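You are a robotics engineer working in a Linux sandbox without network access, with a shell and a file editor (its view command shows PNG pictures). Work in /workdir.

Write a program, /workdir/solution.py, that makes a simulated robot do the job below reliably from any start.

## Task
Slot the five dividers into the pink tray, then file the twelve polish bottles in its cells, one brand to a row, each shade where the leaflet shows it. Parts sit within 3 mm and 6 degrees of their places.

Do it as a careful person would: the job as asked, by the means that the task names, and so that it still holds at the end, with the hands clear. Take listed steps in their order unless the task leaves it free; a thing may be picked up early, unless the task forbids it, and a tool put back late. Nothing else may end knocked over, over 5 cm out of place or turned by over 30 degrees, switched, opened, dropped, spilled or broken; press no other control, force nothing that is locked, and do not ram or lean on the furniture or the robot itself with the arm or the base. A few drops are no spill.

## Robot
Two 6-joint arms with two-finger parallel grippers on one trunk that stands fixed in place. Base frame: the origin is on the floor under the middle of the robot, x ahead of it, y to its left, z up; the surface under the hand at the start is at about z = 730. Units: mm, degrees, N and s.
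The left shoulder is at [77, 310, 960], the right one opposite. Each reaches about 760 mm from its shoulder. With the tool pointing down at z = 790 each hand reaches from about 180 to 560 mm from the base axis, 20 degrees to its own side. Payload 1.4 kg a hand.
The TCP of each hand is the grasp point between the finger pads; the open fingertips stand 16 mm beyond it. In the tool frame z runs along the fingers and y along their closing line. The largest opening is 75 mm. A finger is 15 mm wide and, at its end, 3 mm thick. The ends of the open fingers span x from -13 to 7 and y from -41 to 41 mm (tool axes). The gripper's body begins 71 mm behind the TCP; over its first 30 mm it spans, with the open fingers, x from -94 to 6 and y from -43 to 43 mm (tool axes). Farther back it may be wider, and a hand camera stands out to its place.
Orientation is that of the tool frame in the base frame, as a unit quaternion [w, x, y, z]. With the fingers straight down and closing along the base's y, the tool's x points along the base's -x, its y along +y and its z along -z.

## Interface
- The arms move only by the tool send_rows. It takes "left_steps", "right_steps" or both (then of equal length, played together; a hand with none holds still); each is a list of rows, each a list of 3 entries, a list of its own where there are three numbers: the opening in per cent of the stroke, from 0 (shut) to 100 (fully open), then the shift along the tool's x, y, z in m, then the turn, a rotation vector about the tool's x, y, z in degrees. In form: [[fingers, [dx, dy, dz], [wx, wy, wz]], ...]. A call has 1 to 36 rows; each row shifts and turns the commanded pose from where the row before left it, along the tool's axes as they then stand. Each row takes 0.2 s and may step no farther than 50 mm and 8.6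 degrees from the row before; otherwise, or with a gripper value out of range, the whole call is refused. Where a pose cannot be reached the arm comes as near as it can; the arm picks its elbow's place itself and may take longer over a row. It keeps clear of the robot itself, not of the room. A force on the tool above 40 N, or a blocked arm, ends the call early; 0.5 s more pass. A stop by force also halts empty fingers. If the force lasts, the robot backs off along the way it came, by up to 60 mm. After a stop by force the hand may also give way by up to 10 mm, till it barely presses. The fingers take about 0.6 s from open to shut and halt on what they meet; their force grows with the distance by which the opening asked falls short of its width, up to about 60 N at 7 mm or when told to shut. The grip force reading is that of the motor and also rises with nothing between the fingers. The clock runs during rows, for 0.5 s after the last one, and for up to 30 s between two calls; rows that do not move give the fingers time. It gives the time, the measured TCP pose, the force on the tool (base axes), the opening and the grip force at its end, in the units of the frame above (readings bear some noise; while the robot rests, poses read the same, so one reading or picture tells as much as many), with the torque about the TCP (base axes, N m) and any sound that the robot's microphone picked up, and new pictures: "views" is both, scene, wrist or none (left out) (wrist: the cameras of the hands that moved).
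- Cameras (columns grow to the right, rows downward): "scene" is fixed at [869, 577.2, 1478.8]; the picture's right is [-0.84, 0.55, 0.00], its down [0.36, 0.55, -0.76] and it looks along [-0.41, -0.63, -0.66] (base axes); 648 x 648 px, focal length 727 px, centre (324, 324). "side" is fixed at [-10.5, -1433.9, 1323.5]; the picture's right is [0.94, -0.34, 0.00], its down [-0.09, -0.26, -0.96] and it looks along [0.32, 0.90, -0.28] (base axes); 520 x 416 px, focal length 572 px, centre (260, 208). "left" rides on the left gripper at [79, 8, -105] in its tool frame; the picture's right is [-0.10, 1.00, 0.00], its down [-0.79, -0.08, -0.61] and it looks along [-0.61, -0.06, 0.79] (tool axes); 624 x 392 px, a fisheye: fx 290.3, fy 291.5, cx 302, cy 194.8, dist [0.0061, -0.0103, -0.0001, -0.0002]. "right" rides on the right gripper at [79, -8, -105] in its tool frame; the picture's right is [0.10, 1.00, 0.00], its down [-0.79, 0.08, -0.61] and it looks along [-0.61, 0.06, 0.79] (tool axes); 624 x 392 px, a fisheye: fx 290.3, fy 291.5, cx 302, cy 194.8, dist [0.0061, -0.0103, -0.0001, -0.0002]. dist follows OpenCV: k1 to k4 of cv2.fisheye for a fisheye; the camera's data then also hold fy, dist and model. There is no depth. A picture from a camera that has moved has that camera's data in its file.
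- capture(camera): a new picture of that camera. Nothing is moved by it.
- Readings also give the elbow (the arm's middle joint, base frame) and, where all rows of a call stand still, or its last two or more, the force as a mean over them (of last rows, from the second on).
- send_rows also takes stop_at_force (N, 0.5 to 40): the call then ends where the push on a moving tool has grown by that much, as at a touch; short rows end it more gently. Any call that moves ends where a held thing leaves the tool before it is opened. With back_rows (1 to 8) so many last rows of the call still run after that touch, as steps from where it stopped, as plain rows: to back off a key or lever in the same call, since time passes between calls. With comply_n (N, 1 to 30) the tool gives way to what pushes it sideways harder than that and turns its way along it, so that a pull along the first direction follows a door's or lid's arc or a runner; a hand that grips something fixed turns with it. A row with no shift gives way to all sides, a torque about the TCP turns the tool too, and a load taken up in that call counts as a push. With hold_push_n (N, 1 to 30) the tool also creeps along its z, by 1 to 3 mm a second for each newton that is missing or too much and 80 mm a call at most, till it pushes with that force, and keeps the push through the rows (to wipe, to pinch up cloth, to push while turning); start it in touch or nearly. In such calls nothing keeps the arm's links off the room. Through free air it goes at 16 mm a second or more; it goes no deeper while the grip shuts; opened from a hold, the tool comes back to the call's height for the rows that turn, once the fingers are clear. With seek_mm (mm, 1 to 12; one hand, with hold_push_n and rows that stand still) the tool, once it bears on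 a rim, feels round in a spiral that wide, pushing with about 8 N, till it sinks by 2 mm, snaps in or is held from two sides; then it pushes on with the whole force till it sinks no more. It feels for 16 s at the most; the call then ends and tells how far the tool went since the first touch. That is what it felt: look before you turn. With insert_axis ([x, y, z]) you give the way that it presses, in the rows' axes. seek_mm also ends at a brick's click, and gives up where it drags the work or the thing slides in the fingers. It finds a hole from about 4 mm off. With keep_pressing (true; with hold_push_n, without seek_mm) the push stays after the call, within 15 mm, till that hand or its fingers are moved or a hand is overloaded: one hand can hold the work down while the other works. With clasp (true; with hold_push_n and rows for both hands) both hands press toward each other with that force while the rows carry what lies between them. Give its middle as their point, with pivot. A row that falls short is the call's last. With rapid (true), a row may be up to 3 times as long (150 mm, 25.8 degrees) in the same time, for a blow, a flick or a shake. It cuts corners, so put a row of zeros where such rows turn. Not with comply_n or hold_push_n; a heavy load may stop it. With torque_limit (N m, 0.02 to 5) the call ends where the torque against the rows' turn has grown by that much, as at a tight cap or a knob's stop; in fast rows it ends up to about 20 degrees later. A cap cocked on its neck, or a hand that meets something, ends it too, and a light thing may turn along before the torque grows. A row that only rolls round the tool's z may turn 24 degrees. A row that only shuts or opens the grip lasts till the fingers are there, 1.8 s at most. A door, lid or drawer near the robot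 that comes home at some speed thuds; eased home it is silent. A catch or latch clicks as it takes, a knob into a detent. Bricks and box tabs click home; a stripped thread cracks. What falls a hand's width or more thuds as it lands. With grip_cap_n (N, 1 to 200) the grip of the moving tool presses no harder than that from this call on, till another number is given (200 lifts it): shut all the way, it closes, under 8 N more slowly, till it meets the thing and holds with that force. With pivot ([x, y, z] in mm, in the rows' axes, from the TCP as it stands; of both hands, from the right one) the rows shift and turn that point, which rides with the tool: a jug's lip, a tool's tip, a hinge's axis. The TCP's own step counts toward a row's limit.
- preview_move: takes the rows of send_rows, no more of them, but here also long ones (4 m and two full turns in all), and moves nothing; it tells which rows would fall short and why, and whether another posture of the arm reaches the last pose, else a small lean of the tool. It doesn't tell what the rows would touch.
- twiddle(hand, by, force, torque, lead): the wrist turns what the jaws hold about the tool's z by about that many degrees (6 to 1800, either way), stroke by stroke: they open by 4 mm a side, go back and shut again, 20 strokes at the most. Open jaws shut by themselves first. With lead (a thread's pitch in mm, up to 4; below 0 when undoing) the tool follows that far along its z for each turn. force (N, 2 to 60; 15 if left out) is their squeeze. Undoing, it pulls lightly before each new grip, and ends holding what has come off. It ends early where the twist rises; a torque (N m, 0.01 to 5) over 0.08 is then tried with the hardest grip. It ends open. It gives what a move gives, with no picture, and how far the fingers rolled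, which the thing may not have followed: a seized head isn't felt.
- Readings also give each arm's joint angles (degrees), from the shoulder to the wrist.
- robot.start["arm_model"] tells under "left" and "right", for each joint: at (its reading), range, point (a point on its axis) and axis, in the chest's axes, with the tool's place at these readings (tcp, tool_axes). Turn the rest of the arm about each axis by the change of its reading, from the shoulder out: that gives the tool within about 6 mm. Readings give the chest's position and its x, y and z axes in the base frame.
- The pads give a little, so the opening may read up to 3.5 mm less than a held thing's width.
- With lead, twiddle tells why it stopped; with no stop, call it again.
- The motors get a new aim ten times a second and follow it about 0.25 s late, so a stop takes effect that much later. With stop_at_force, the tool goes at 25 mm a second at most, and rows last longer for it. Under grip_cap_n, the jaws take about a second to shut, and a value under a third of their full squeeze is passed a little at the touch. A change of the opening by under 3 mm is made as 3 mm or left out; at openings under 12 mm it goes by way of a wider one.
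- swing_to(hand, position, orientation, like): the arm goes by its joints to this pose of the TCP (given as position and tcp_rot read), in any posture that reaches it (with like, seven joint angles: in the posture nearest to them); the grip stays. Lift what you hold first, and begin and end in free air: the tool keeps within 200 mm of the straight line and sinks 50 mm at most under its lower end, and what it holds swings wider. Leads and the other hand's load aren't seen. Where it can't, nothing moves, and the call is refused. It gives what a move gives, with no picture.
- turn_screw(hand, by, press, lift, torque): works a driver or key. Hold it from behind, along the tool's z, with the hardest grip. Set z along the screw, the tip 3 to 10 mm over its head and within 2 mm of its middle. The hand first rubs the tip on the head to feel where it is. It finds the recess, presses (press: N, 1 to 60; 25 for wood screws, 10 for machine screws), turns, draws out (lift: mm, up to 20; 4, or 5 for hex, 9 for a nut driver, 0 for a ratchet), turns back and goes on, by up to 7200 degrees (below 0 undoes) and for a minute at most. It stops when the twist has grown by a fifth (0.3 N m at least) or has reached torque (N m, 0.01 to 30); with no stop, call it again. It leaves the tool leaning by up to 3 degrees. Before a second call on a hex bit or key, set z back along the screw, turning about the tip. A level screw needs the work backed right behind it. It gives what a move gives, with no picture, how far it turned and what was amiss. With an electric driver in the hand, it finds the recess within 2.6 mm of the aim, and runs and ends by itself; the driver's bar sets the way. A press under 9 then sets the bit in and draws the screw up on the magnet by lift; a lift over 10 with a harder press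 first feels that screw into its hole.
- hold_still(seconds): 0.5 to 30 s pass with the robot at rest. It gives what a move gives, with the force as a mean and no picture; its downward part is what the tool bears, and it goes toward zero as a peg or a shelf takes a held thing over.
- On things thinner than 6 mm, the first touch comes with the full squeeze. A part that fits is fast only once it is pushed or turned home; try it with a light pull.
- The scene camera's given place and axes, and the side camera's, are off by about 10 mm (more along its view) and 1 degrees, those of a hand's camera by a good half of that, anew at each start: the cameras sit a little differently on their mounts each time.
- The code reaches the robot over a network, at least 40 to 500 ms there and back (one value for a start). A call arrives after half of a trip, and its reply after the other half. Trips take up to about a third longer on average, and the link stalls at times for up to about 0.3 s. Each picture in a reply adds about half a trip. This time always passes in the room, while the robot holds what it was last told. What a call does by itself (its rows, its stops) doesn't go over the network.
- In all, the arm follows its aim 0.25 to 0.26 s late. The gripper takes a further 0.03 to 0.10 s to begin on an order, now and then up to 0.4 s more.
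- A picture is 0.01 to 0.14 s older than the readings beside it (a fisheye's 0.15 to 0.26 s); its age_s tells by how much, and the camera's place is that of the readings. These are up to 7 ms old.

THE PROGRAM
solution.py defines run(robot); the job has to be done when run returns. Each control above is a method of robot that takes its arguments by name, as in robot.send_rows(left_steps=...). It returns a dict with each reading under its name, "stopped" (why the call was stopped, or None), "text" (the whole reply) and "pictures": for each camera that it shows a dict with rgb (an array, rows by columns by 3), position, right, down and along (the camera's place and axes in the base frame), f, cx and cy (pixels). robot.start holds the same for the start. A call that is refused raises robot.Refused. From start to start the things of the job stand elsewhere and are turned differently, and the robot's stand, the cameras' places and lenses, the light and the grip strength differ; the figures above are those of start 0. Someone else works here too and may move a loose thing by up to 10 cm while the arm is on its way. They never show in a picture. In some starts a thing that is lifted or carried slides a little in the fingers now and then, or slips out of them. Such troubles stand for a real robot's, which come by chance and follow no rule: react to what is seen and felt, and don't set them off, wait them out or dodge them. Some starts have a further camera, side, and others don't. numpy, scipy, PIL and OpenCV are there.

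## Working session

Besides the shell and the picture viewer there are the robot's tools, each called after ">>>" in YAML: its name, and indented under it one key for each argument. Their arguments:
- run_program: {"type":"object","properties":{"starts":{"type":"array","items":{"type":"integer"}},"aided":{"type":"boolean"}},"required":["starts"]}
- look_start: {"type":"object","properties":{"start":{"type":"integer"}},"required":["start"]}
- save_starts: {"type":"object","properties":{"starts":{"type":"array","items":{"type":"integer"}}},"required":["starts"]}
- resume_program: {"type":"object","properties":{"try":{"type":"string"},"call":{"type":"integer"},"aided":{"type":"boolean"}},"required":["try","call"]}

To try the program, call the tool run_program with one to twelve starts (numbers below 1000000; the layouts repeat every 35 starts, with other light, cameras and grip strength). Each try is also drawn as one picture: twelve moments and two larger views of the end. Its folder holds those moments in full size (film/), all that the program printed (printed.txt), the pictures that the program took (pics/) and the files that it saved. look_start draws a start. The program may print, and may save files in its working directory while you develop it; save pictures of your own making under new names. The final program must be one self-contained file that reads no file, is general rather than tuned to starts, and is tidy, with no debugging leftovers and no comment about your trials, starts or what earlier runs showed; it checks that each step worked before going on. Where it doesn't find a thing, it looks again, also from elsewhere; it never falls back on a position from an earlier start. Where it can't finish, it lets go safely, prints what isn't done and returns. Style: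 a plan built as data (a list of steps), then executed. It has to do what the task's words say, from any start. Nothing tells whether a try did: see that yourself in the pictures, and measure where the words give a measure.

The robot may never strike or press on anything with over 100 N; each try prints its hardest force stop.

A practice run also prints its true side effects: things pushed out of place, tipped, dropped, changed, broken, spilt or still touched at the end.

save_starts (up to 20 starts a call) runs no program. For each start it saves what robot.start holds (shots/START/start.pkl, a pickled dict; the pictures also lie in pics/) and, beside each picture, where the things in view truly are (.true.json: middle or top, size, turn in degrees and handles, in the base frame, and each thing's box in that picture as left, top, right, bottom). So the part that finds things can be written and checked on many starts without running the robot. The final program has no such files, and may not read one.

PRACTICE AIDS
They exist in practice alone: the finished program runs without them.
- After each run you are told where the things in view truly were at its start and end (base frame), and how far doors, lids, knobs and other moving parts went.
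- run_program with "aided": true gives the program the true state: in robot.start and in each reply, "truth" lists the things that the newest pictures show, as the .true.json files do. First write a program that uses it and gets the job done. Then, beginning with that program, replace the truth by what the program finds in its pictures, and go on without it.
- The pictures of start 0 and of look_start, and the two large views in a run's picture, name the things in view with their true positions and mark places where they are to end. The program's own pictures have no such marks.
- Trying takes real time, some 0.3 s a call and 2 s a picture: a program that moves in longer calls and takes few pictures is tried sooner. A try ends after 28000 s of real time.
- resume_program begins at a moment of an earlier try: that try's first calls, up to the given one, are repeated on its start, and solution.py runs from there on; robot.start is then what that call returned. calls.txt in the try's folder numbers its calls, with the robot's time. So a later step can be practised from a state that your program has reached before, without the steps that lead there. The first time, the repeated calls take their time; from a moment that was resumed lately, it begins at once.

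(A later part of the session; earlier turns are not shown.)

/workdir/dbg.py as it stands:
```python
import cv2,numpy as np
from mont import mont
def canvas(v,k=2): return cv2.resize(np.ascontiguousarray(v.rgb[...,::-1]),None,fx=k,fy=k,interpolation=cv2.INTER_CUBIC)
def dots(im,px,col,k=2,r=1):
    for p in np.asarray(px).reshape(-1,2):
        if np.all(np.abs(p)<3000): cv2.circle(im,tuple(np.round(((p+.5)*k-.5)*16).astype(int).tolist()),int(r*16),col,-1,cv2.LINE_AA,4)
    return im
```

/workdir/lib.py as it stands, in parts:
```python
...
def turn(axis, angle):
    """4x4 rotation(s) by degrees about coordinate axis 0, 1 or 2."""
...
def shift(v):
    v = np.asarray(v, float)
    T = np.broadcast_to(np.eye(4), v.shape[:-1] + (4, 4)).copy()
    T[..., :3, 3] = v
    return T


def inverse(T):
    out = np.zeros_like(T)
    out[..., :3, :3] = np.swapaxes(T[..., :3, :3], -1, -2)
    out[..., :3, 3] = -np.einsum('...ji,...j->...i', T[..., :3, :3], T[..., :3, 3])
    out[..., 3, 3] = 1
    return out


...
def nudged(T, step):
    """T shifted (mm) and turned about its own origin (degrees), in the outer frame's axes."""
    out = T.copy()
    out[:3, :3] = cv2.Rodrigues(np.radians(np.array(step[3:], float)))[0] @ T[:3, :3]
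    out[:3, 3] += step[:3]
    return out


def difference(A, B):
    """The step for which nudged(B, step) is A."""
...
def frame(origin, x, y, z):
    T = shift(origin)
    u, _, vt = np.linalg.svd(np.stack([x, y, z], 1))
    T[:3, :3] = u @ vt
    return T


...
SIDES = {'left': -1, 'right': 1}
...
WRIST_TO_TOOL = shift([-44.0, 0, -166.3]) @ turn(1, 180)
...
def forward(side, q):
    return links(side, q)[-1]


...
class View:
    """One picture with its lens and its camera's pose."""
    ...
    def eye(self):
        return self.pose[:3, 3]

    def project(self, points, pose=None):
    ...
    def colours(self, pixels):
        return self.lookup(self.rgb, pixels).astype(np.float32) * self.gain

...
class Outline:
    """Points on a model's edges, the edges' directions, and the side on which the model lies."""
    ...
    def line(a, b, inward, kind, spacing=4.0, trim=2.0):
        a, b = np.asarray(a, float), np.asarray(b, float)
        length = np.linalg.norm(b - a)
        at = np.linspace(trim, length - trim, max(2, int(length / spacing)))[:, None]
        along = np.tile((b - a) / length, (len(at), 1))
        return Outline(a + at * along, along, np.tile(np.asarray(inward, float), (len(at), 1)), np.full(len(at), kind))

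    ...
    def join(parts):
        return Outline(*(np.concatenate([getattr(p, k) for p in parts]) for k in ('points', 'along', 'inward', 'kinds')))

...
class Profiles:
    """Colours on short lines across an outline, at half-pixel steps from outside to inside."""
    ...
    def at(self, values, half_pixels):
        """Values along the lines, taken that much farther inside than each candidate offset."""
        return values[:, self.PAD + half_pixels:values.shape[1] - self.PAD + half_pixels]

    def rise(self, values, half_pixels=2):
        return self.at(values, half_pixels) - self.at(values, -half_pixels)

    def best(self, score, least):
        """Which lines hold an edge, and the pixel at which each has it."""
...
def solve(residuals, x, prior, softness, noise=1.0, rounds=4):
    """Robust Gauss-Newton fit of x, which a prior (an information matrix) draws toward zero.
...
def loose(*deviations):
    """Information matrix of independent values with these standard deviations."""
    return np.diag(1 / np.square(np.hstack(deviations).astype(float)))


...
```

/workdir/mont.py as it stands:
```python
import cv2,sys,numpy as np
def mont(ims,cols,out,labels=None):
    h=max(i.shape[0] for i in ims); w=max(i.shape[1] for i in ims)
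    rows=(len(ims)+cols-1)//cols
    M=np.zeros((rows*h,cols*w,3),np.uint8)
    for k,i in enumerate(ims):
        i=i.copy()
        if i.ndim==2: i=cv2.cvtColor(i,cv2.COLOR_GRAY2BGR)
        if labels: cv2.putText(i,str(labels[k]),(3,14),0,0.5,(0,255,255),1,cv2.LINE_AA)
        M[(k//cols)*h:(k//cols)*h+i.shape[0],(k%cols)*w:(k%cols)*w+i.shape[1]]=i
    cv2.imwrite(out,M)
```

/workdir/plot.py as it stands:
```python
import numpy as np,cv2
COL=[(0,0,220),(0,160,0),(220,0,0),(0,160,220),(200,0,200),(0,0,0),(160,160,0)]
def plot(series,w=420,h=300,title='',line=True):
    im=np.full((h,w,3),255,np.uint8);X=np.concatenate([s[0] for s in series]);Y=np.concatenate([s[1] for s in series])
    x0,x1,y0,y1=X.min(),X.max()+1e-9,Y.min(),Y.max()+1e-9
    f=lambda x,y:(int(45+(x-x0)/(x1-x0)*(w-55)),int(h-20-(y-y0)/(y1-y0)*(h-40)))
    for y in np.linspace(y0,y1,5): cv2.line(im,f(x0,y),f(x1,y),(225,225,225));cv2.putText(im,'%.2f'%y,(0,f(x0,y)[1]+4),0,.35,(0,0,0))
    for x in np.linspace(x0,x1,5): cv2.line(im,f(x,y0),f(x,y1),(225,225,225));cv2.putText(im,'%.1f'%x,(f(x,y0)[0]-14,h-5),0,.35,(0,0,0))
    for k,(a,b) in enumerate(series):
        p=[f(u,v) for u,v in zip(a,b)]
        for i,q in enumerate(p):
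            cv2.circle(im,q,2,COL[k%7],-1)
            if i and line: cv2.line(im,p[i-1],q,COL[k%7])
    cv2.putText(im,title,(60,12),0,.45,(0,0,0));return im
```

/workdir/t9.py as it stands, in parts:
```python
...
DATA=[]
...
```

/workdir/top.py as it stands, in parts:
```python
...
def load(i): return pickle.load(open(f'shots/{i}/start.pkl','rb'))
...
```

```bash
cd /workdir && sed -n '/def run/,$p' runs/006_start15/solution.py | head -60; echo ------; sed -n '/def run/,$p' runs/007_start15/solution.py | head -60; ls runs/007_start15 runs/006_start15; tail -30 runs/007_start15/printed.txt | cut -c1-200
```

```text
def run(robot):
    x=X(robot);go=x.go;t0=time.time()
    go('left',[300,400,960],tool(0,0),views='none')
    r=go('right',[480,-50,880],tool(20,15),views='none')
    q0=ikn('right',*x.cmd['right'],q6(r,'right'))
    H=[]
    for a in np.r_[np.arange(0,3,.3),np.arange(3,-3,-.3),np.arange(-3,3,.15)]:
        q=q0+a*np.array([.5,1,-1,1,.7,.7]);P=fk('right',q)
        r=x.send('right',[P,P]);H.append((q,r))
    pickle.dump(H,open('h.pkl','wb'));print(time.time()-t0);x.log=[]
    go('right',[400,-100,900],tool(0,0),views='none')
    go('right',[360,-20,860],tool(90,0),views='none')
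    go('right',[360,-20,860],tool(90,50),views='none')
    go('left',[340,150,880],tool(0,0),views='none',g=20);x.cap('right')
    go('left',[340,150,880],tool(0,0,-45),views='none',g=20);x.cap('right')
    go('left',[340,190,880],tool(0,0,-90),views='none',g=20);x.cap('right')
    go('left',[340,190,880],tool(0,0,-90),views='none',g=100);x.cap('right')
    go('left',[340,190,880],tool(0,0,0),views='none',g=100);x.cap('right')
    go('left',[340,190,880],tool(0,0,90),views='none',g=100);x.cap('right')
    print(time.time()-t0)
    x.save()
------
def run(robot):
    x=X(robot);go=x.go;t0=time.time();h='right'
    go('left',[300,400,960],tool(0,0),views='none')
    r=go(h,[480,-50,880],tool(20,15),views='none')
    q0=ikn(h,*x.cmd[h],q6(r,h));rng=np.random.default_rng(0)
    B=np.array([.4,1.4,1.2,.8,.65,.5]);S=np.array([1,1,-1,1,1,1.])
    def play(qs,name):
        r=x.send(h,[fk(h,q) for q in qs]);qm=ikn(h,np.array(r[h+'_position']),q2R(r[h+'_tcp_rot']),q0);return qm,np.array(r[h+'_position'])
    S_={
     'fast':lambda q:[q-2*B*S,q-2*B*S,q+B*S,q+B*S],
     'slow':lambda q:[q-2*B*S,q-2*B*S]+[q+B*S*a for a in(-1,0,.5,.8,1,1)],
     'fastrelax':lambda q:[q-2*B*S,q-2*B*S,q+B*S,q+B*S,q+B*S,q],
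     'dither':lambda q:[q+B*S*a*(-1)**k for k,a in enumerate(np.linspace(3,.6,14))]+[q,q],
     'dither2':lambda q:[q+B*S*a*(-1)**k for k,a in enumerate(np.linspace(2,.7,10)) for _ in(0,1)]+[q,q],
    }
    for n,f in S_.items():
        E=[];P=[]
        for k in range(10):
            q=q0+rng.uniform(-.3,.3,6)*(k>=4)
            qm,p=play(f(q),n);E.append(qm-q);P.append(p-fk(h,q)[0])
        E=np.array(E);P=np.array(P)
        print(n,'mean',E.mean(0),'sd same',E[:4].std(0),'sd',E.std(0),'pos',P.mean(0),P[:4].std(0),P.std(0))
    for amp in(1.0,1.3,1.6,2.0,2.5):
        qm,p=play(S_['dither'](q0),'');out=[]
        for k in range(6):
            sg=S*(1 if k<3 else -1);c=qm-0
            q1,p=play([c,c+sg*B*amp,c,c],'');out.append((q1-qm)*sg);qm=q1
        print('pulse',amp,np.mean(out,0),np.std(out,0))
    print(time.time()-t0)
runs/006_start15:
calls.txt
film
film.png
h.pkl
log.pkl
pics
printed.txt
solution.py

runs/007_start15:
calls.txt
film
film.png
pics
printed.txt
solution.py
fast mean [ 0.21  0.29 -0.59  0.23  0.19  0.1 ] sd same [0.09 0.15 0.15 0.12 0.06 0.15] sd [0.07 0.4  0.64 0.25 0.14 0.17] pos [0.37 1.76 0.3 ] [0.51 0.65 0.54] [1.41 0.95 1.47]
slow mean [ 0.16  0.29 -0.22  0.18  0.07  0.03] sd same [0.04 0.37 0.49 0.22 0.12 0.12] sd [0.08 0.34 0.49 0.31 0.09 0.13] pos [-0.78  0.93 -1.36] [0.58 0.52 0.9 ] [0.65 0.56 0.68]
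fastrelax mean [ 0.14 -0.01  0.03 -0.05  0.22  0.14] sd same [0.08 0.15 0.23 0.19 0.07 0.08] sd [0.13 0.24 0.26 0.18 0.13 0.14] pos [-0.25  0.67 -0.04] [0.69 0.33 2.03] [0.75 0.72 2.04]
dither mean [ 0.1  -0.19  0.93 -0.36  0.12 -0.08] sd same [0.11 0.32 0.56 0.38 0.12 0.06] sd [0.11 0.33 0.41 0.28 0.11 0.11] pos [-2.29 -0.88 -2.75] [0.94 0.63 1.22] [0.79 0.77 1.76]
dither2 mean [ 0.11 -0.16  1.   -0.42  0.02 -0.16] sd same [0.06 0.31 0.56 0.33 0.11 0.14] sd [0.07 0.31 0.64 0.39 0.11 0.15] pos [-2.53 -0.64 -3.26] [0.9  0.29 1.53] [1.01 0.69 2.51]
pulse 1.0 [0.03 0.16 0.59 0.32 0.11 0.05] [0.03 0.18 0.64 0.27 0.11 0.1 ]
pulse 1.3 [0.05 0.3  0.4  0.18 0.16 0.13] [0.06 0.18 0.78 0.25 0.14 0.1 ]
pulse 1.6 [0.06 0.51 0.62 0.23 0.19 0.18] [0.08 0.1  0.63 0.2  0.09 0.16]
pulse 2.0 [0.11 0.84 0.77 0.34 0.31 0.33] [0.16 0.16 0.56 0.11 0.14 0.11]
pulse 2.5 [0.14 0.92 0.37 0.2  0.42 0.27] [0.2  0.29 0.99 0.32 0.16 0.1 ]
107.09382057189941
```

```bash
cd /workdir && cat > t10.py <<'E'
import pickle
from lib import *
from plot import plot
from mont import mont
from scipy.spatial.transform import Rotation as Rot
def rp(r,h): 
    T=shift(r[h+'_position']);T[:3,:3]=Rot.from_quat(np.roll(r[h+'_tcp_rot'],-1)).as_matrix();return T
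H=pickle.load(open('runs/006_start15/h.pkl','rb'))
C=np.array([q for q,r in H]);Q=np.array([np.array(r['right_joint angles'])[[0,1,3,4,5,6]] for q,r in H])
ims=[plot([(C[:,j],Q[:,j]),(C[:,j],C[:,j])],title=f'J{j+1}',w=500,h=400) for j in range(6)]
mont(ims,3,'v/a.png')
E
python3 t10.py
```

```text
(no output)
```

View /workdir/v/a.png

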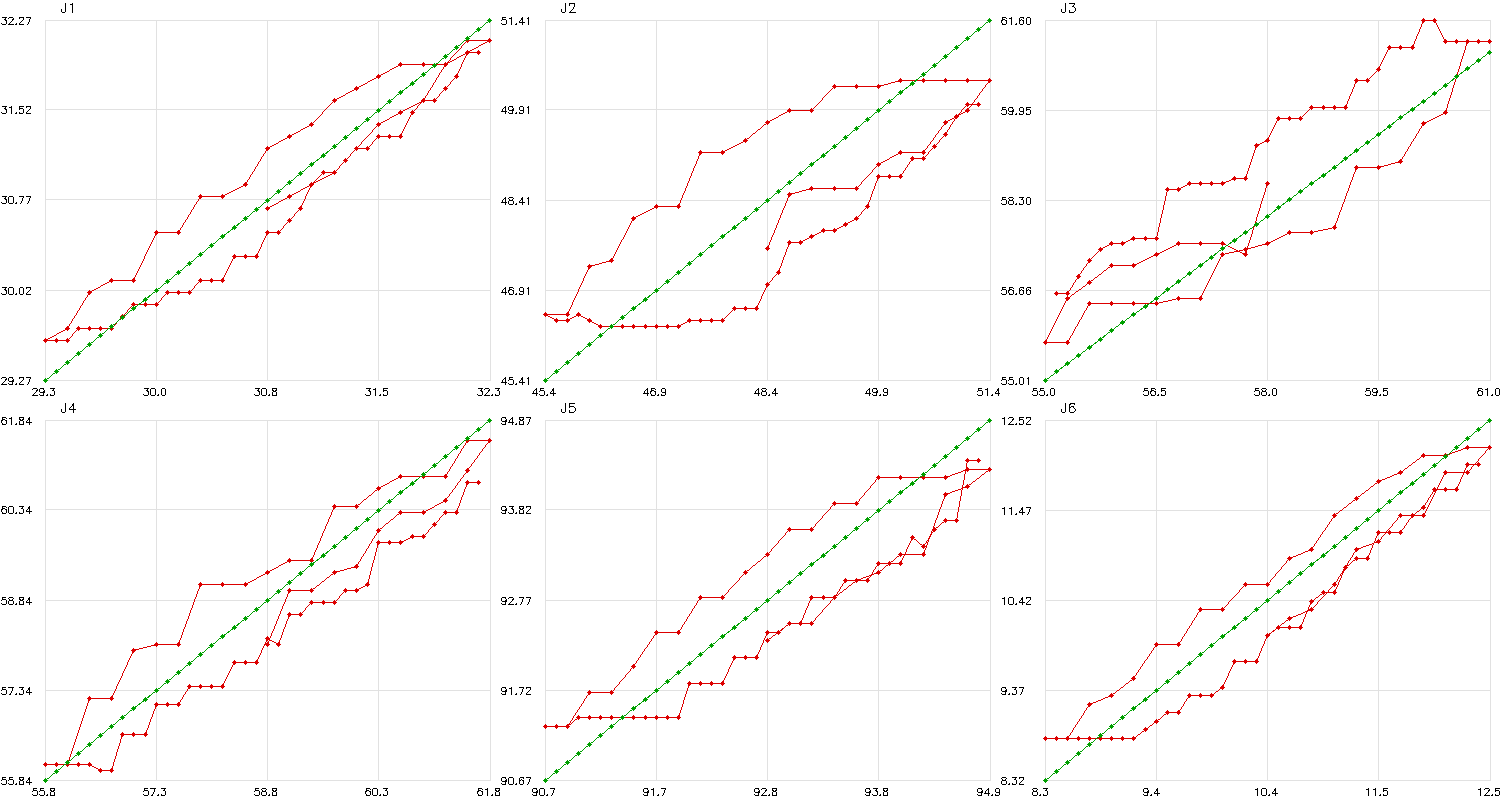

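```bash
cd /workdir && cat >> t10.py <<'E'
R0=turn(2,-30.8)
T0=forward(1,C[0]);f=lambda T:np.kron(np.eye(2),R0[:3,:3])@difference(T,T0)
A=np.array([f(forward(1,q)) for q in C]);Bq=np.array([f(forward(1,q)) for q in Q]);Bp=np.array([f(rp(r,'right')) for q,r in H]);i=np.arange(len(C))
ims=[plot([(i,Bp[:,j]),(i,A[:,j]),(i,Bq[:,j])],title=['rad','tan','z','rrad','rtan','rz'][j],w=620,h=400) for j in range(6)]
ims+=[plot([(i,Q[:,j]-C[:,j]) for j in js],title=str(js),w=620,h=400) for js in ((1,2,3),(0,4,5))]
ims+=[plot([(i,np.array([r['right_wrist_force'][j] for q,r in H])) for j in range(3)],title='force',w=620,h=400)]
mont(ims,3,'v/a.png')
E
python3 t10.py
```

```text
(no output)
```

View /workdir/v/a.png

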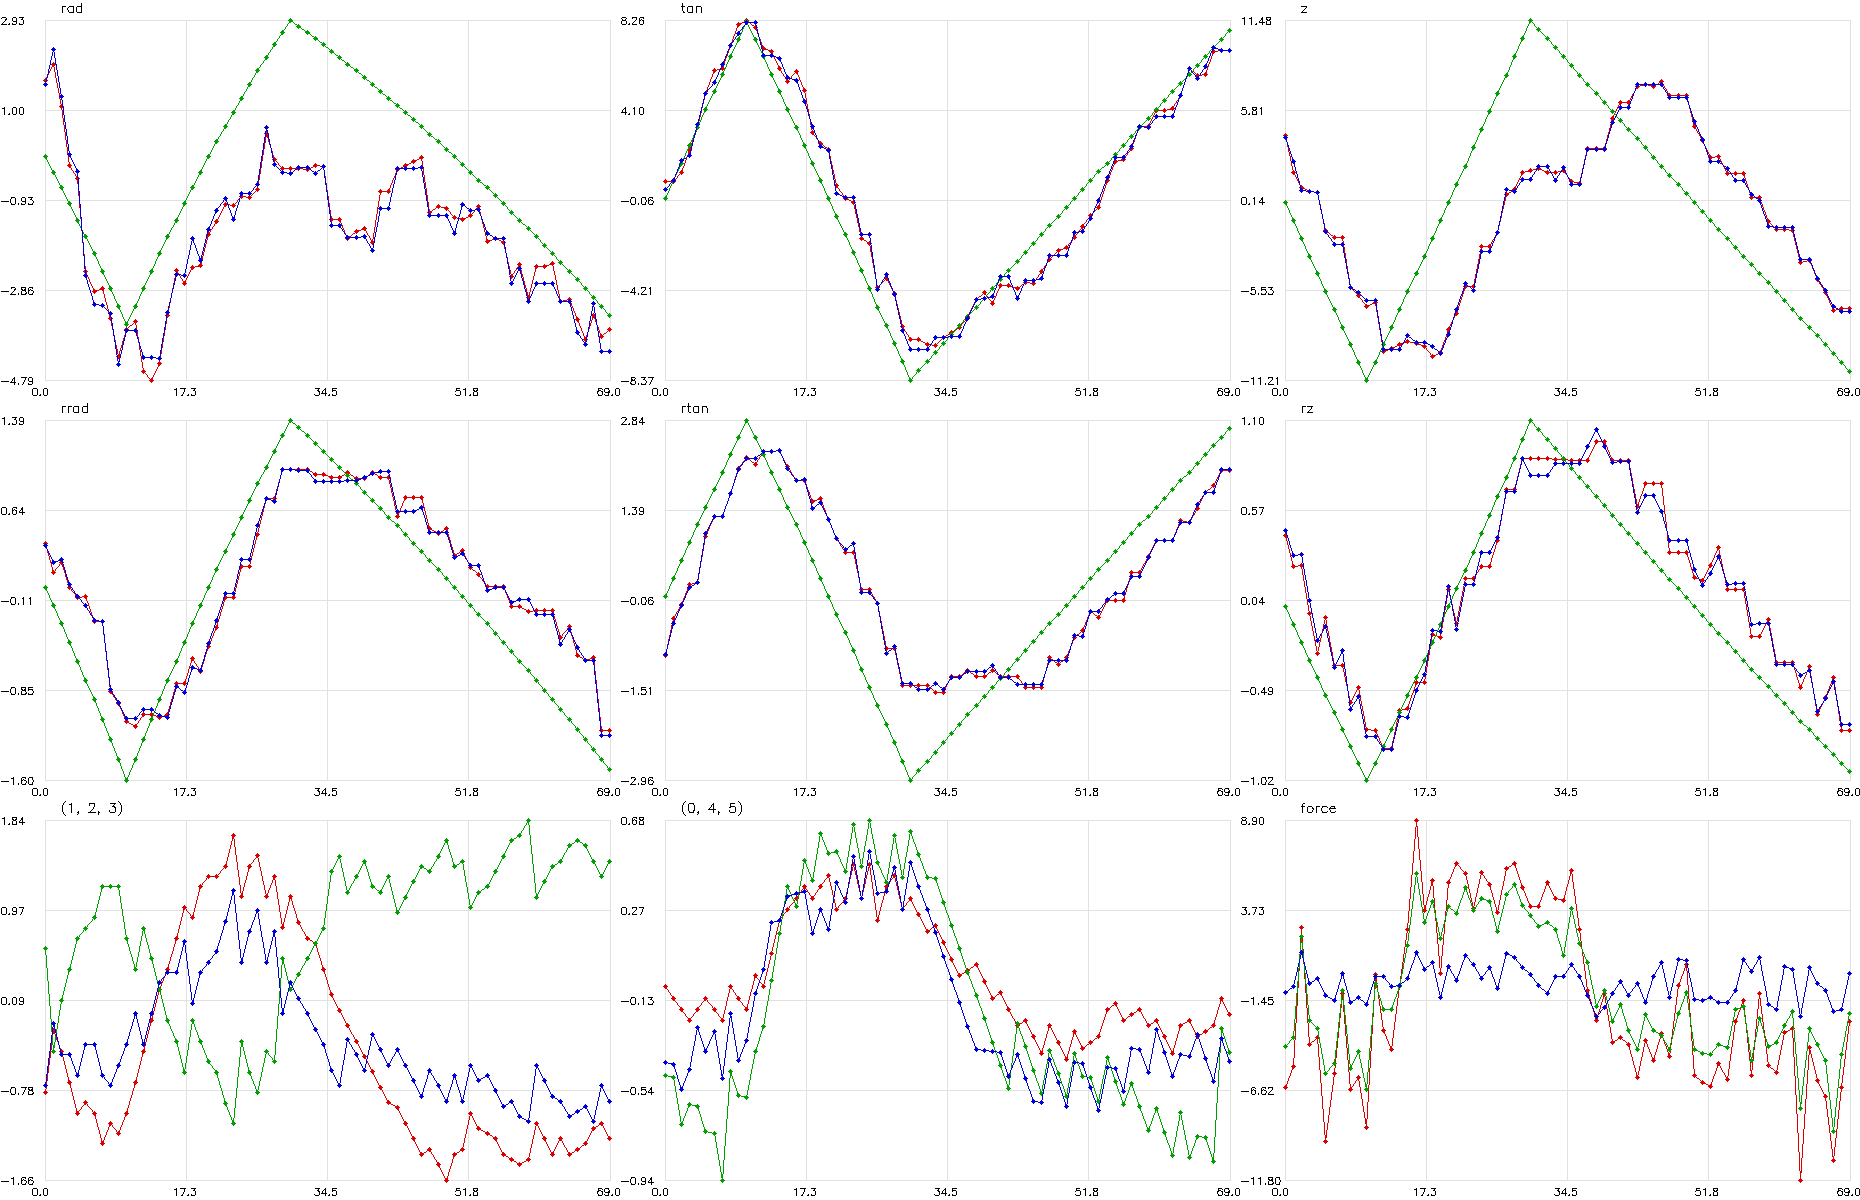

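```bash
cd /workdir && cat > t11.py <<'E'
import pickle,sys
from lib import *
from dbg import *
D=pickle.load(open(f'runs/008_start110/log.pkl','rb'));ims=[]
for i in (2,3,4,5):
    l=D['log'][i];im=l['r']['pictures'][l['h']]['rgb'][130:392,130:500,::-1]
    im=(255*(im/255.)**.5).astype(np.uint8)
    ims.append(cv2.resize(im,None,fx=2.5,fy=2.5,interpolation=cv2.INTER_CUBIC))
mont(ims,2,'v/a.png')
E
python3 t11.py
```

```text
(no output)
```

View /workdir/v/a.png

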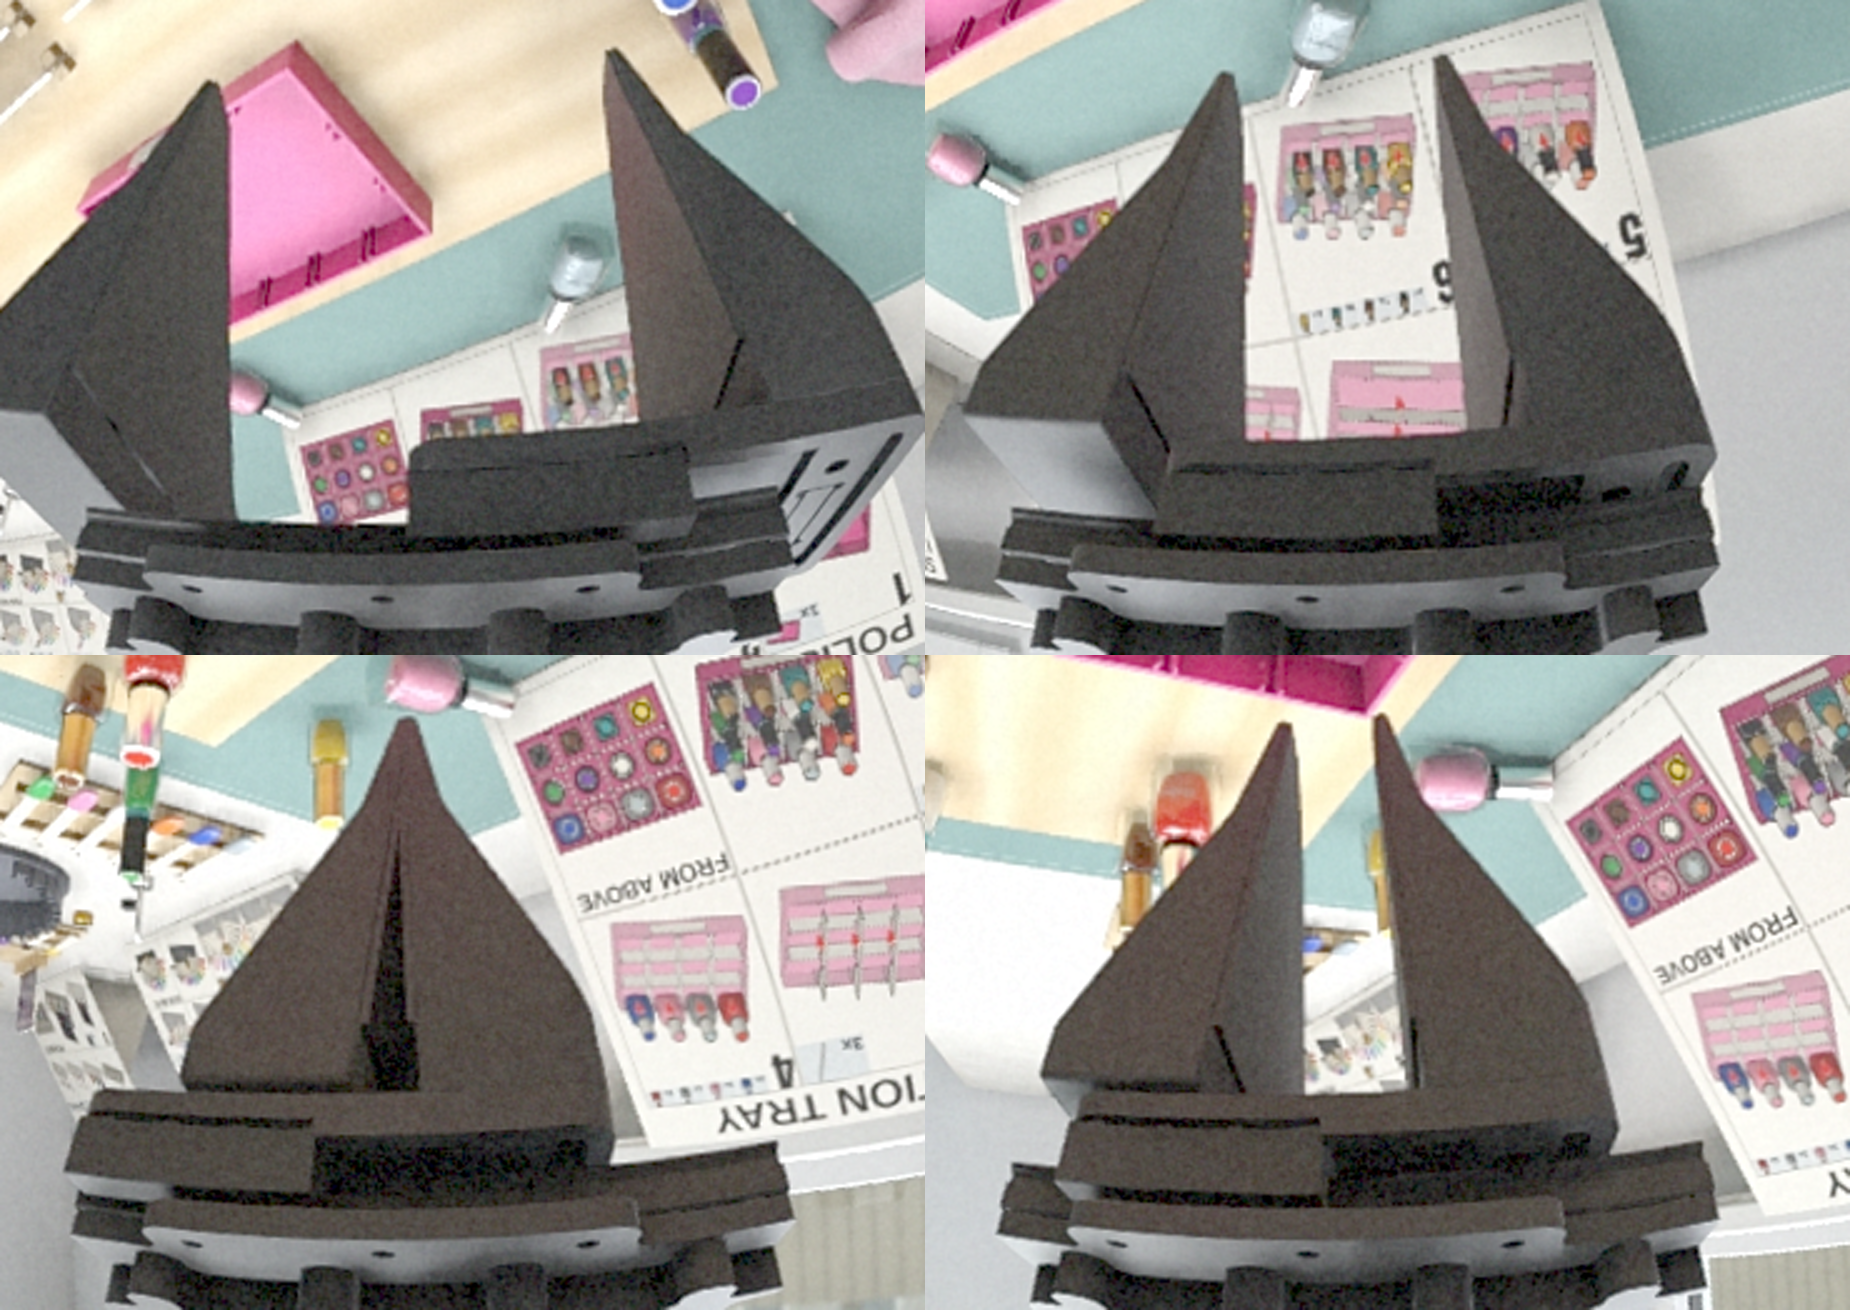

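```bash
cd /workdir && cat > t12.py <<'E'
import pickle,sys,lib
from lib import *
from dbg import *
np.set_printoptions(precision=2,suppress=True,linewidth=220)
from scipy.spatial.transform import Rotation as Rot
def rp(r,h): 
    T=shift(r[h+'_position']);T[:3,:3]=Rot.from_quat(np.roll(r[h+'_tcp_rot'],-1)).as_matrix();return T
G=[]
def mk(r,h):
    v=View(r['pictures'][h]);v.pose=inverse(rp(r,h))@v.pose;v.w=r[h+'_width'];return v
for s in (101,102,105,110,111,124):
    D=pickle.load(open(f'runs/008_start{s}/log.pkl','rb'))
    for h in SIDES: G.append((h,[mk(l['r'],h) for l in D['log'] if l['h']==h][1:8]))
for s in range(40):
    r=pickle.load(open(f'shots/{s}/start.pkl','rb'))
    for h in SIDES: G.append((h,[mk(r,h)]))
for h in SIDES:
    P=np.array([v.pose for hh,V in G if hh==h for v in V]);print(h,P.mean(0)[:3].round(4).tolist(),P.std(0)[:3,3])
NOM={h:(lambda M:frame(M[:3,3],*M[:3,:3].T))(np.mean([v.pose for hh,V in G if hh==h for v in V],0)) for h in SIDES}
# x,y,z of: outer tip, kink, shoulder; inner tip back, inner far
g0=np.array([6,2.5,16, 6,7,-9, 6,13,-29, 6,19,-45, -6,0,16, -28,0,-7, -50,0,-30.])
sg=np.array([.01,2,.01, 1,3,5, 1,3,.01, 1,3,.01, 2,.01,.01, 3,1,.01, 5,2,.01])
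def outline(g,w):
    p=g.reshape(-1,3);parts=[]
    for s in(-1,1):
        f=lambda a:a*[1,s,1]+[0,s*w/2,0]
        def ln(a,b,inw,n): return Outline.line(f(a),f(b),inw,'f',np.linalg.norm(a-b)/(n+.5),1.5)
        parts+=[ln(p[i],p[i+1],-s*Y,10) for i in range(3)]
        if w>30: parts+=[ln(p[i],p[i+1],s*Y,12) for i in (4,5)]
        parts.append(Outline(np.array([f(p[0]*[1,.5,1])]*2),np.array([Y]*2),np.array([-Z]*2),np.array(['t']*2)))
    return Outline.join(parts)
def match(v,ol,reach):
    L=Profiles(v,ol,reach);c=L.colours.max(-1)
    found,px=L.best(-L.rise(c)*(L.at(c,6)<75)*(L.at(c,-6)>90),25);return found,px[found],L.normals[found]
X_=np.zeros((len(G),6));g=g0.copy();PR=loose([4,4,8],[.6]*3)
def cam(h,x): return NOM[h]@nudged(np.eye(4),x)
for it,reach in enumerate((22,16,10,6,4,3,2,2,2)):
    H=loose(sg);b=H@(g-g0);back=[];res=[]
    for k,(h,V) in enumerate(G):
        M=[]
        for v in V:
            v.pose=cam(h,X_[k]);M.append(match(v,outline(g,v.w),reach))
        f=lambda Ps,x:np.concatenate([((v.project(P,cam(h,x))-px)*n).sum(1) for v,P,(fo,px,n) in zip(V,Ps,M)])
        pts=lambda g:[outline(g,v.w).points[m[0]] for v,m in zip(V,M)]
        P0=pts(g);X_[k],I,r=solve(lambda x:f(P0,x),X_[k],PR,max(.4,reach/6),noise=1,rounds=3);res.append(r)
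        if it<3: continue
        Jp=np.stack([(f(P0,X_[k]+d)-r)/.01 for d in .01*np.eye(6)],1);Jg=np.stack([(f(pts(g+d),X_[k])-r)/.01 if s>.1 else 0*r for d,s in zip(.01*np.eye(len(g)),sg)],1)
        w=1/(1+(r/max(.4,reach/6))**2);A=np.linalg.inv(I);B=Jp.T@(Jg*w[:,None]);bp=Jp.T@(w*r)+PR@X_[k]
        H+=Jg.T@(Jg*w[:,None])-B.T@A@B;b+=Jg.T@(w*r)-B.T@A@bp;back.append((A,B,bp))
    if it>=3:
        d=-np.linalg.solve(H,b);g+=d
        for k,(A,B,bp) in enumerate(back): X_[k]-=A@(bp+B@d)
    print(it,np.median(abs(np.concatenate(res))).round(2),g,X_.mean(0),X_.std(0))
print(X_[:12]);print([len(r) for r in res])
ims=[]
for k,i in((0,0),(1,1),(2,2),(3,3),(12,0),(15,0)):
    h,V=G[k];v=V[i];v.pose=cam(h,X_[k]);ims.append(dots(canvas(v,2),v.project(outline(g,v.w).points),(0,255,0))[250:750,250:1000])
mont(ims,2,'v/a.png')
E
python3 t12.py
```

```text
left [[-0.0977, -0.7871, -0.6091, 79.3297], [0.9952, -0.0772, -0.0599, 7.7747], [0.0001, -0.612, 0.7908, -104.5306]] [0.53 0.57 0.23]
right [[0.097, -0.787, -0.6092, 79.3862], [0.9953, 0.0767, 0.0594, -7.6701], [-0.0, -0.6121, 0.7908, -103.8402]] [0.65 0.47 0.44]
0 0.69 [  6.    2.5  16.    6.    7.   -9.    6.   13.  -29.    6.   19.  -45.   -6.    0.   16.  -28.    0.   -7.  -50.    0.  -30. ] [-0.27  5.53  2.54  2.86  0.34 -0.15] [2.94 3.68 6.23 0.89 0.89 0.71]
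1 0.7 [  6.    2.5  16.    6.    7.   -9.    6.   13.  -29.    6.   19.  -45.   -6.    0.   16.  -28.    0.   -7.  -50.    0.  -30. ] [ 0.05  4.97  2.15  2.51  0.22 -0.18] [3.19 3.28 6.71 0.85 0.57 0.71]
2 0.65 [  6.    2.5  16.    6.    7.   -9.    6.   13.  -29.    6.   19.  -45.   -6.    0.   16.  -28.    0.   -7.  -50.    0.  -30. ] [ 0.28  4.81  1.93  2.42  0.14 -0.16] [3.18 3.19 6.86 0.81 0.47 0.65]
3 0.61 [  6.     2.    16.     5.07   7.45  -9.85   6.7   13.51 -29.     6.49  20.43 -45.    -8.88   0.    16.   -27.61   0.32  -7.   -49.12   1.81 -30.  ] [0.42 0.24 1.41 0.16 0.11 0.02] [3.1  3.04 6.86 0.35 0.29 0.33]
4 0.18 [  6.     2.29  16.     5.84   7.26 -10.63   7.28  13.3  -29.     7.2   20.1  -45.    -7.56   0.    16.   -26.51   0.39  -7.   -47.32   1.92 -30.  ] [ 0.27 -0.08  0.39 -0.04  0.15  0.01] [3.14 3.06 6.9  0.31 0.3  0.31]
5 0.15 [  6.     2.51  16.     6.17   7.22 -11.07   7.51  13.18 -29.     7.52  19.86 -45.    -6.67   0.    16.   -25.88   0.41  -7.   -46.56   1.92 -30.  ] [ 0.3   0.07 -0.19  0.01  0.13  0.01] [3.13 3.04 6.77 0.31 0.29 0.3 ]
6 0.14 [  6.     2.65  16.     6.33   7.26 -11.29   7.64  13.14 -29.     7.75  19.72 -45.    -6.05   0.    16.   -25.44   0.41  -7.   -46.03   1.91 -30.  ] [ 0.29  0.09 -0.53  0.01  0.13  0.01] [3.11 3.03 6.65 0.3  0.28 0.3 ]
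7 0.14 [  6.     2.73  16.     6.38   7.3  -11.38   7.65  13.2  -29.     7.83  19.69 -45.    -5.7    0.    16.   -25.22   0.42  -7.   -45.82   1.92 -30.  ] [ 0.27  0.1  -0.68  0.01  0.13  0.01] [3.1  3.01 6.55 0.3  0.27 0.3 ]
8 0.14 [  6.     2.76  16.     6.39   7.34 -11.39   7.58  13.32 -29.     7.82  19.74 -45.    -5.53   0.    16.   -25.14   0.42  -7.   -45.76   1.94 -30.  ] [ 0.26  0.1  -0.75  0.01  0.13  0.01] [3.12 3.02 6.48 0.3  0.27 0.3 ]
[[ -4.75  -0.03 -13.02   0.17  -0.16  -0.25]
 [ -6.16   1.47   2.1    0.23  -0.19   0.29]
 [ -0.86   2.43  -5.86  -0.32   0.18   0.5 ]
 [ -1.83   2.88   3.49  -0.11  -0.51   0.16]
 [ -0.3   -2.82   2.46  -0.4   -0.36   0.43]
 [ -0.68   1.03 -10.2    0.12  -0.1    0.26]
 [  3.25   3.69   4.76   0.11   0.38  -0.48]
 [ -2.    -2.09   2.37   0.11  -0.61  -0.54]
 [ -3.12   1.36  -6.76   0.39   0.17   0.39]
 [  1.55   0.3   10.26   0.28   0.08  -0.24]
 [ -0.57   4.58  -2.51   0.25   0.27  -0.35]
 [ -3.3    1.85  -8.58   0.51   0.29   0.06]]
[645, 585, 633, 552, 623, 628, 631, 578, 587, 586, 604, 624, 75, 112, 55, 106, 103, 108, 92, 104, 104, 105, 110, 111, 76, 109, 56, 103, 95, 105, 103, 98, 102, 106, 91, 108, 60, 109, 41, 105, 109, 109, 103, 96, 99, 112, 91, 108, 105, 104, 109, 110, 109, 95, 58, 103, 107, 88, 72, 108, 110, 91, 106, 109, 96, 94, 108, 104, 60, 110, 99, 109, 53, 111, 81, 109, 105, 108, 98, 96, 104, 108, 53, 111, 53, 101, 101, 106, 103, 105, 106, 109]
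```

View /workdir/v/a.png

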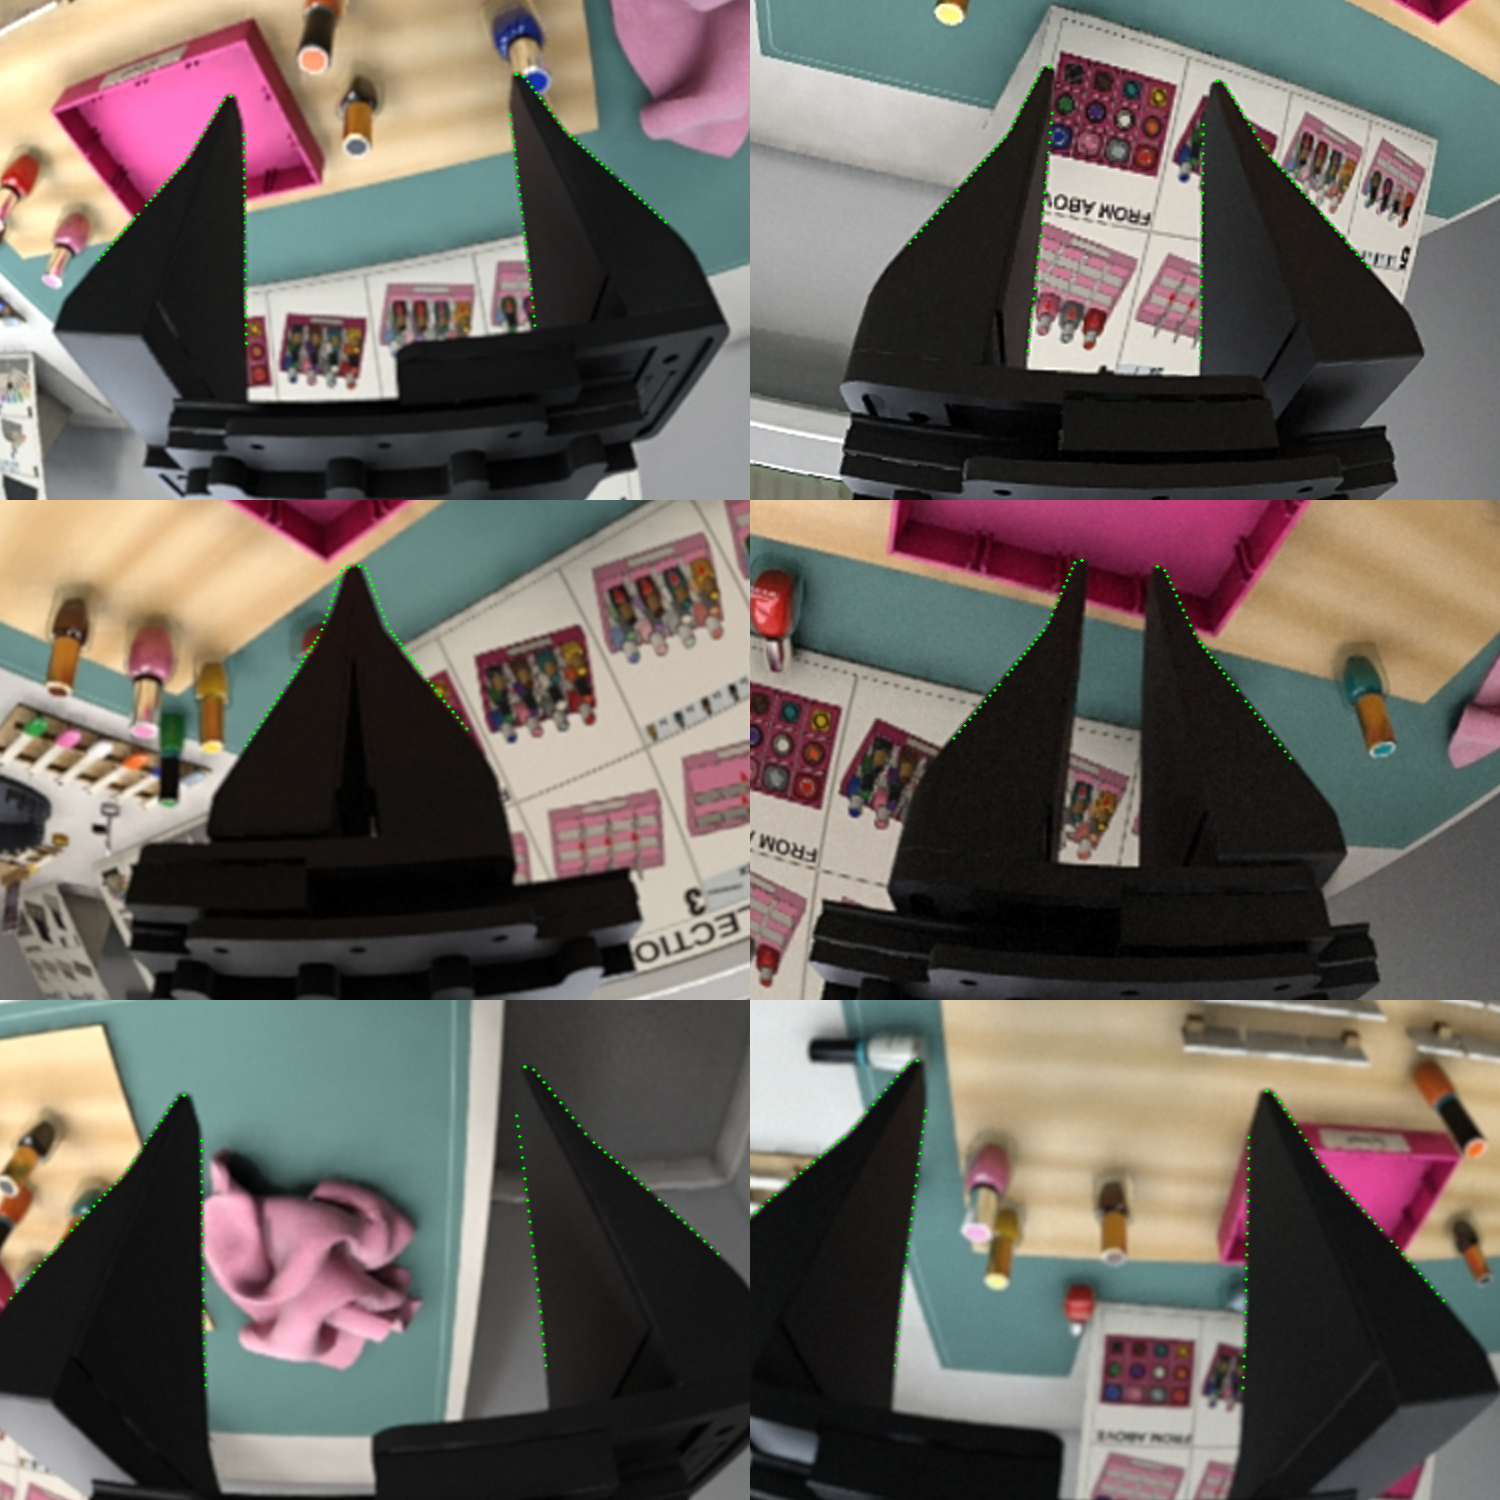

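```bash
cd /workdir
cat > t13.py <<'E'
from t9 import *
import t9
from scipy.optimize import minimize
MX=np.array([[-4.75,-0.03,-13.02,0.17,-0.16,-0.25],[-6.16,1.47,2.1,0.23,-0.19,0.29],[-0.86,2.43,-5.86,-0.32,0.18,0.5],[-1.83,2.88,3.49,-0.11,-0.51,0.16],[-0.3,-2.82,2.46,-0.4,-0.36,0.43],[-0.68,1.03,-10.2,0.12,-0.1,0.26],[3.25,3.69,4.76,0.11,0.38,-0.48],[-2.,-2.09,2.37,0.11,-0.61,-0.54],[-3.12,1.36,-6.76,0.39,0.17,0.39],[1.55,0.3,10.26,0.28,0.08,-0.24],[-0.57,4.58,-2.51,0.25,0.27,-0.35],[-3.3,1.85,-8.58,0.51,0.29,0.06]])
PLAY=np.array([.14,.04,0,.04,.09,.04])
for A,mx in zip(DATA,MX):
    for a in A:
        s=SIDES[a['h']];T=forward(s,a['q']);m=inverse(T)@a['read']@nudged(np.eye(4),mx);a['T']=a['P']@inverse(m)
        a['y']=difference(a['T'],forward(s,a['q']-PLAY*np.sign(a['qc']-a['q'])));a['W']=(a['T']@inverse(WRIST_TO_TOOL))[:3,3]
def run(h,use,show=False):
    h=np.exp(h);E=[];nll=0
    for A in DATA:
        sc=dict(world=[h[0]]*3+[h[1]]*3,arm=[h[2]]*3+[h[3]]*3,hand=[h[4]]*3+[h[5]]*3,base=[h[6]]*3,off=[h[7]]*6)
        H=np.vstack([np.hstack([a['F'][u][0]*sc[u] for u in use]) for a in A]);y=np.concatenate([a['y'] for a in A])
        Q=np.array([np.r_[a['W']/h[8],a['T'][:3,:3].ravel()/h[9]] for a in A]);k=np.exp(-.5*((Q[:,None]-Q)**2).sum(-1))
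        K=H@H.T+block_diag(*[a['C']*h[12]**2 for a in A])+np.kron(k,np.diag([h[10]]*3+[h[11]]*3)**2);Ki=np.linalg.inv(K);al=Ki@y
        nll+=.5*y@al+.5*np.linalg.slogdet(K)[1]
        if show: E+=[np.linalg.solve(Ki[6*i:6*i+6,6*i:6*i+6],al[6*i:6*i+6]) for i in range(len(A))]
    if show: E=np.array(E);print(use,round(nll),h,np.sqrt((E**2).mean(0)),np.median(abs(E),0))
    return nll
h0=np.log([3,1.5,3,1.5,1,.5,.5,.5,200,1,1.5,.2,1])
for use in (['world'],['world','arm','hand'],['world','arm','hand','base'],['world','arm','hand','base','off']):
    r=minimize(lambda h:run(h,use)+((h-h0)**2).sum(),h0,method='L-BFGS-B',options=dict(maxiter=12));run(r.x,use,True)
E
OMP_NUM_THREADS=1 python3 t13.py
```

```text
['world'] 517 [  1.65   1.52   3.     1.5    1.     0.5    0.5    0.5  368.43   2.01   4.48   1.06   3.24] [1.67 1.71 1.26 0.31 0.34 0.25] [0.7  0.66 0.66 0.12 0.2  0.11]
['world', 'arm', 'hand'] 360 [  1.2    0.59   1.27   1.37   1.56   1.22   0.5    0.5  208.22   1.2    3.2    0.26   2.71] [1.67 1.76 1.32 0.18 0.29 0.24] [0.71 0.64 0.6  0.07 0.16 0.11]
['world', 'arm', 'hand', 'base'] 341 [ 2.1   0.64  2.07  1.36  1.6   1.19  0.33  0.5  39.66  0.86  1.7   0.23  1.14] [1.6  1.7  1.48 0.19 0.29 0.27] [0.86 0.84 0.68 0.09 0.17 0.13]
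['world', 'arm', 'hand', 'base', 'off'] 38 [ 4.48  0.44  1.55  0.2   1.11  0.16  0.38  1.55 22.1   1.62  0.99  0.05  2.2 ] [1.51 1.3  1.04 0.16 0.26 0.19] [0.7  0.57 0.47 0.07 0.15 0.08]
```

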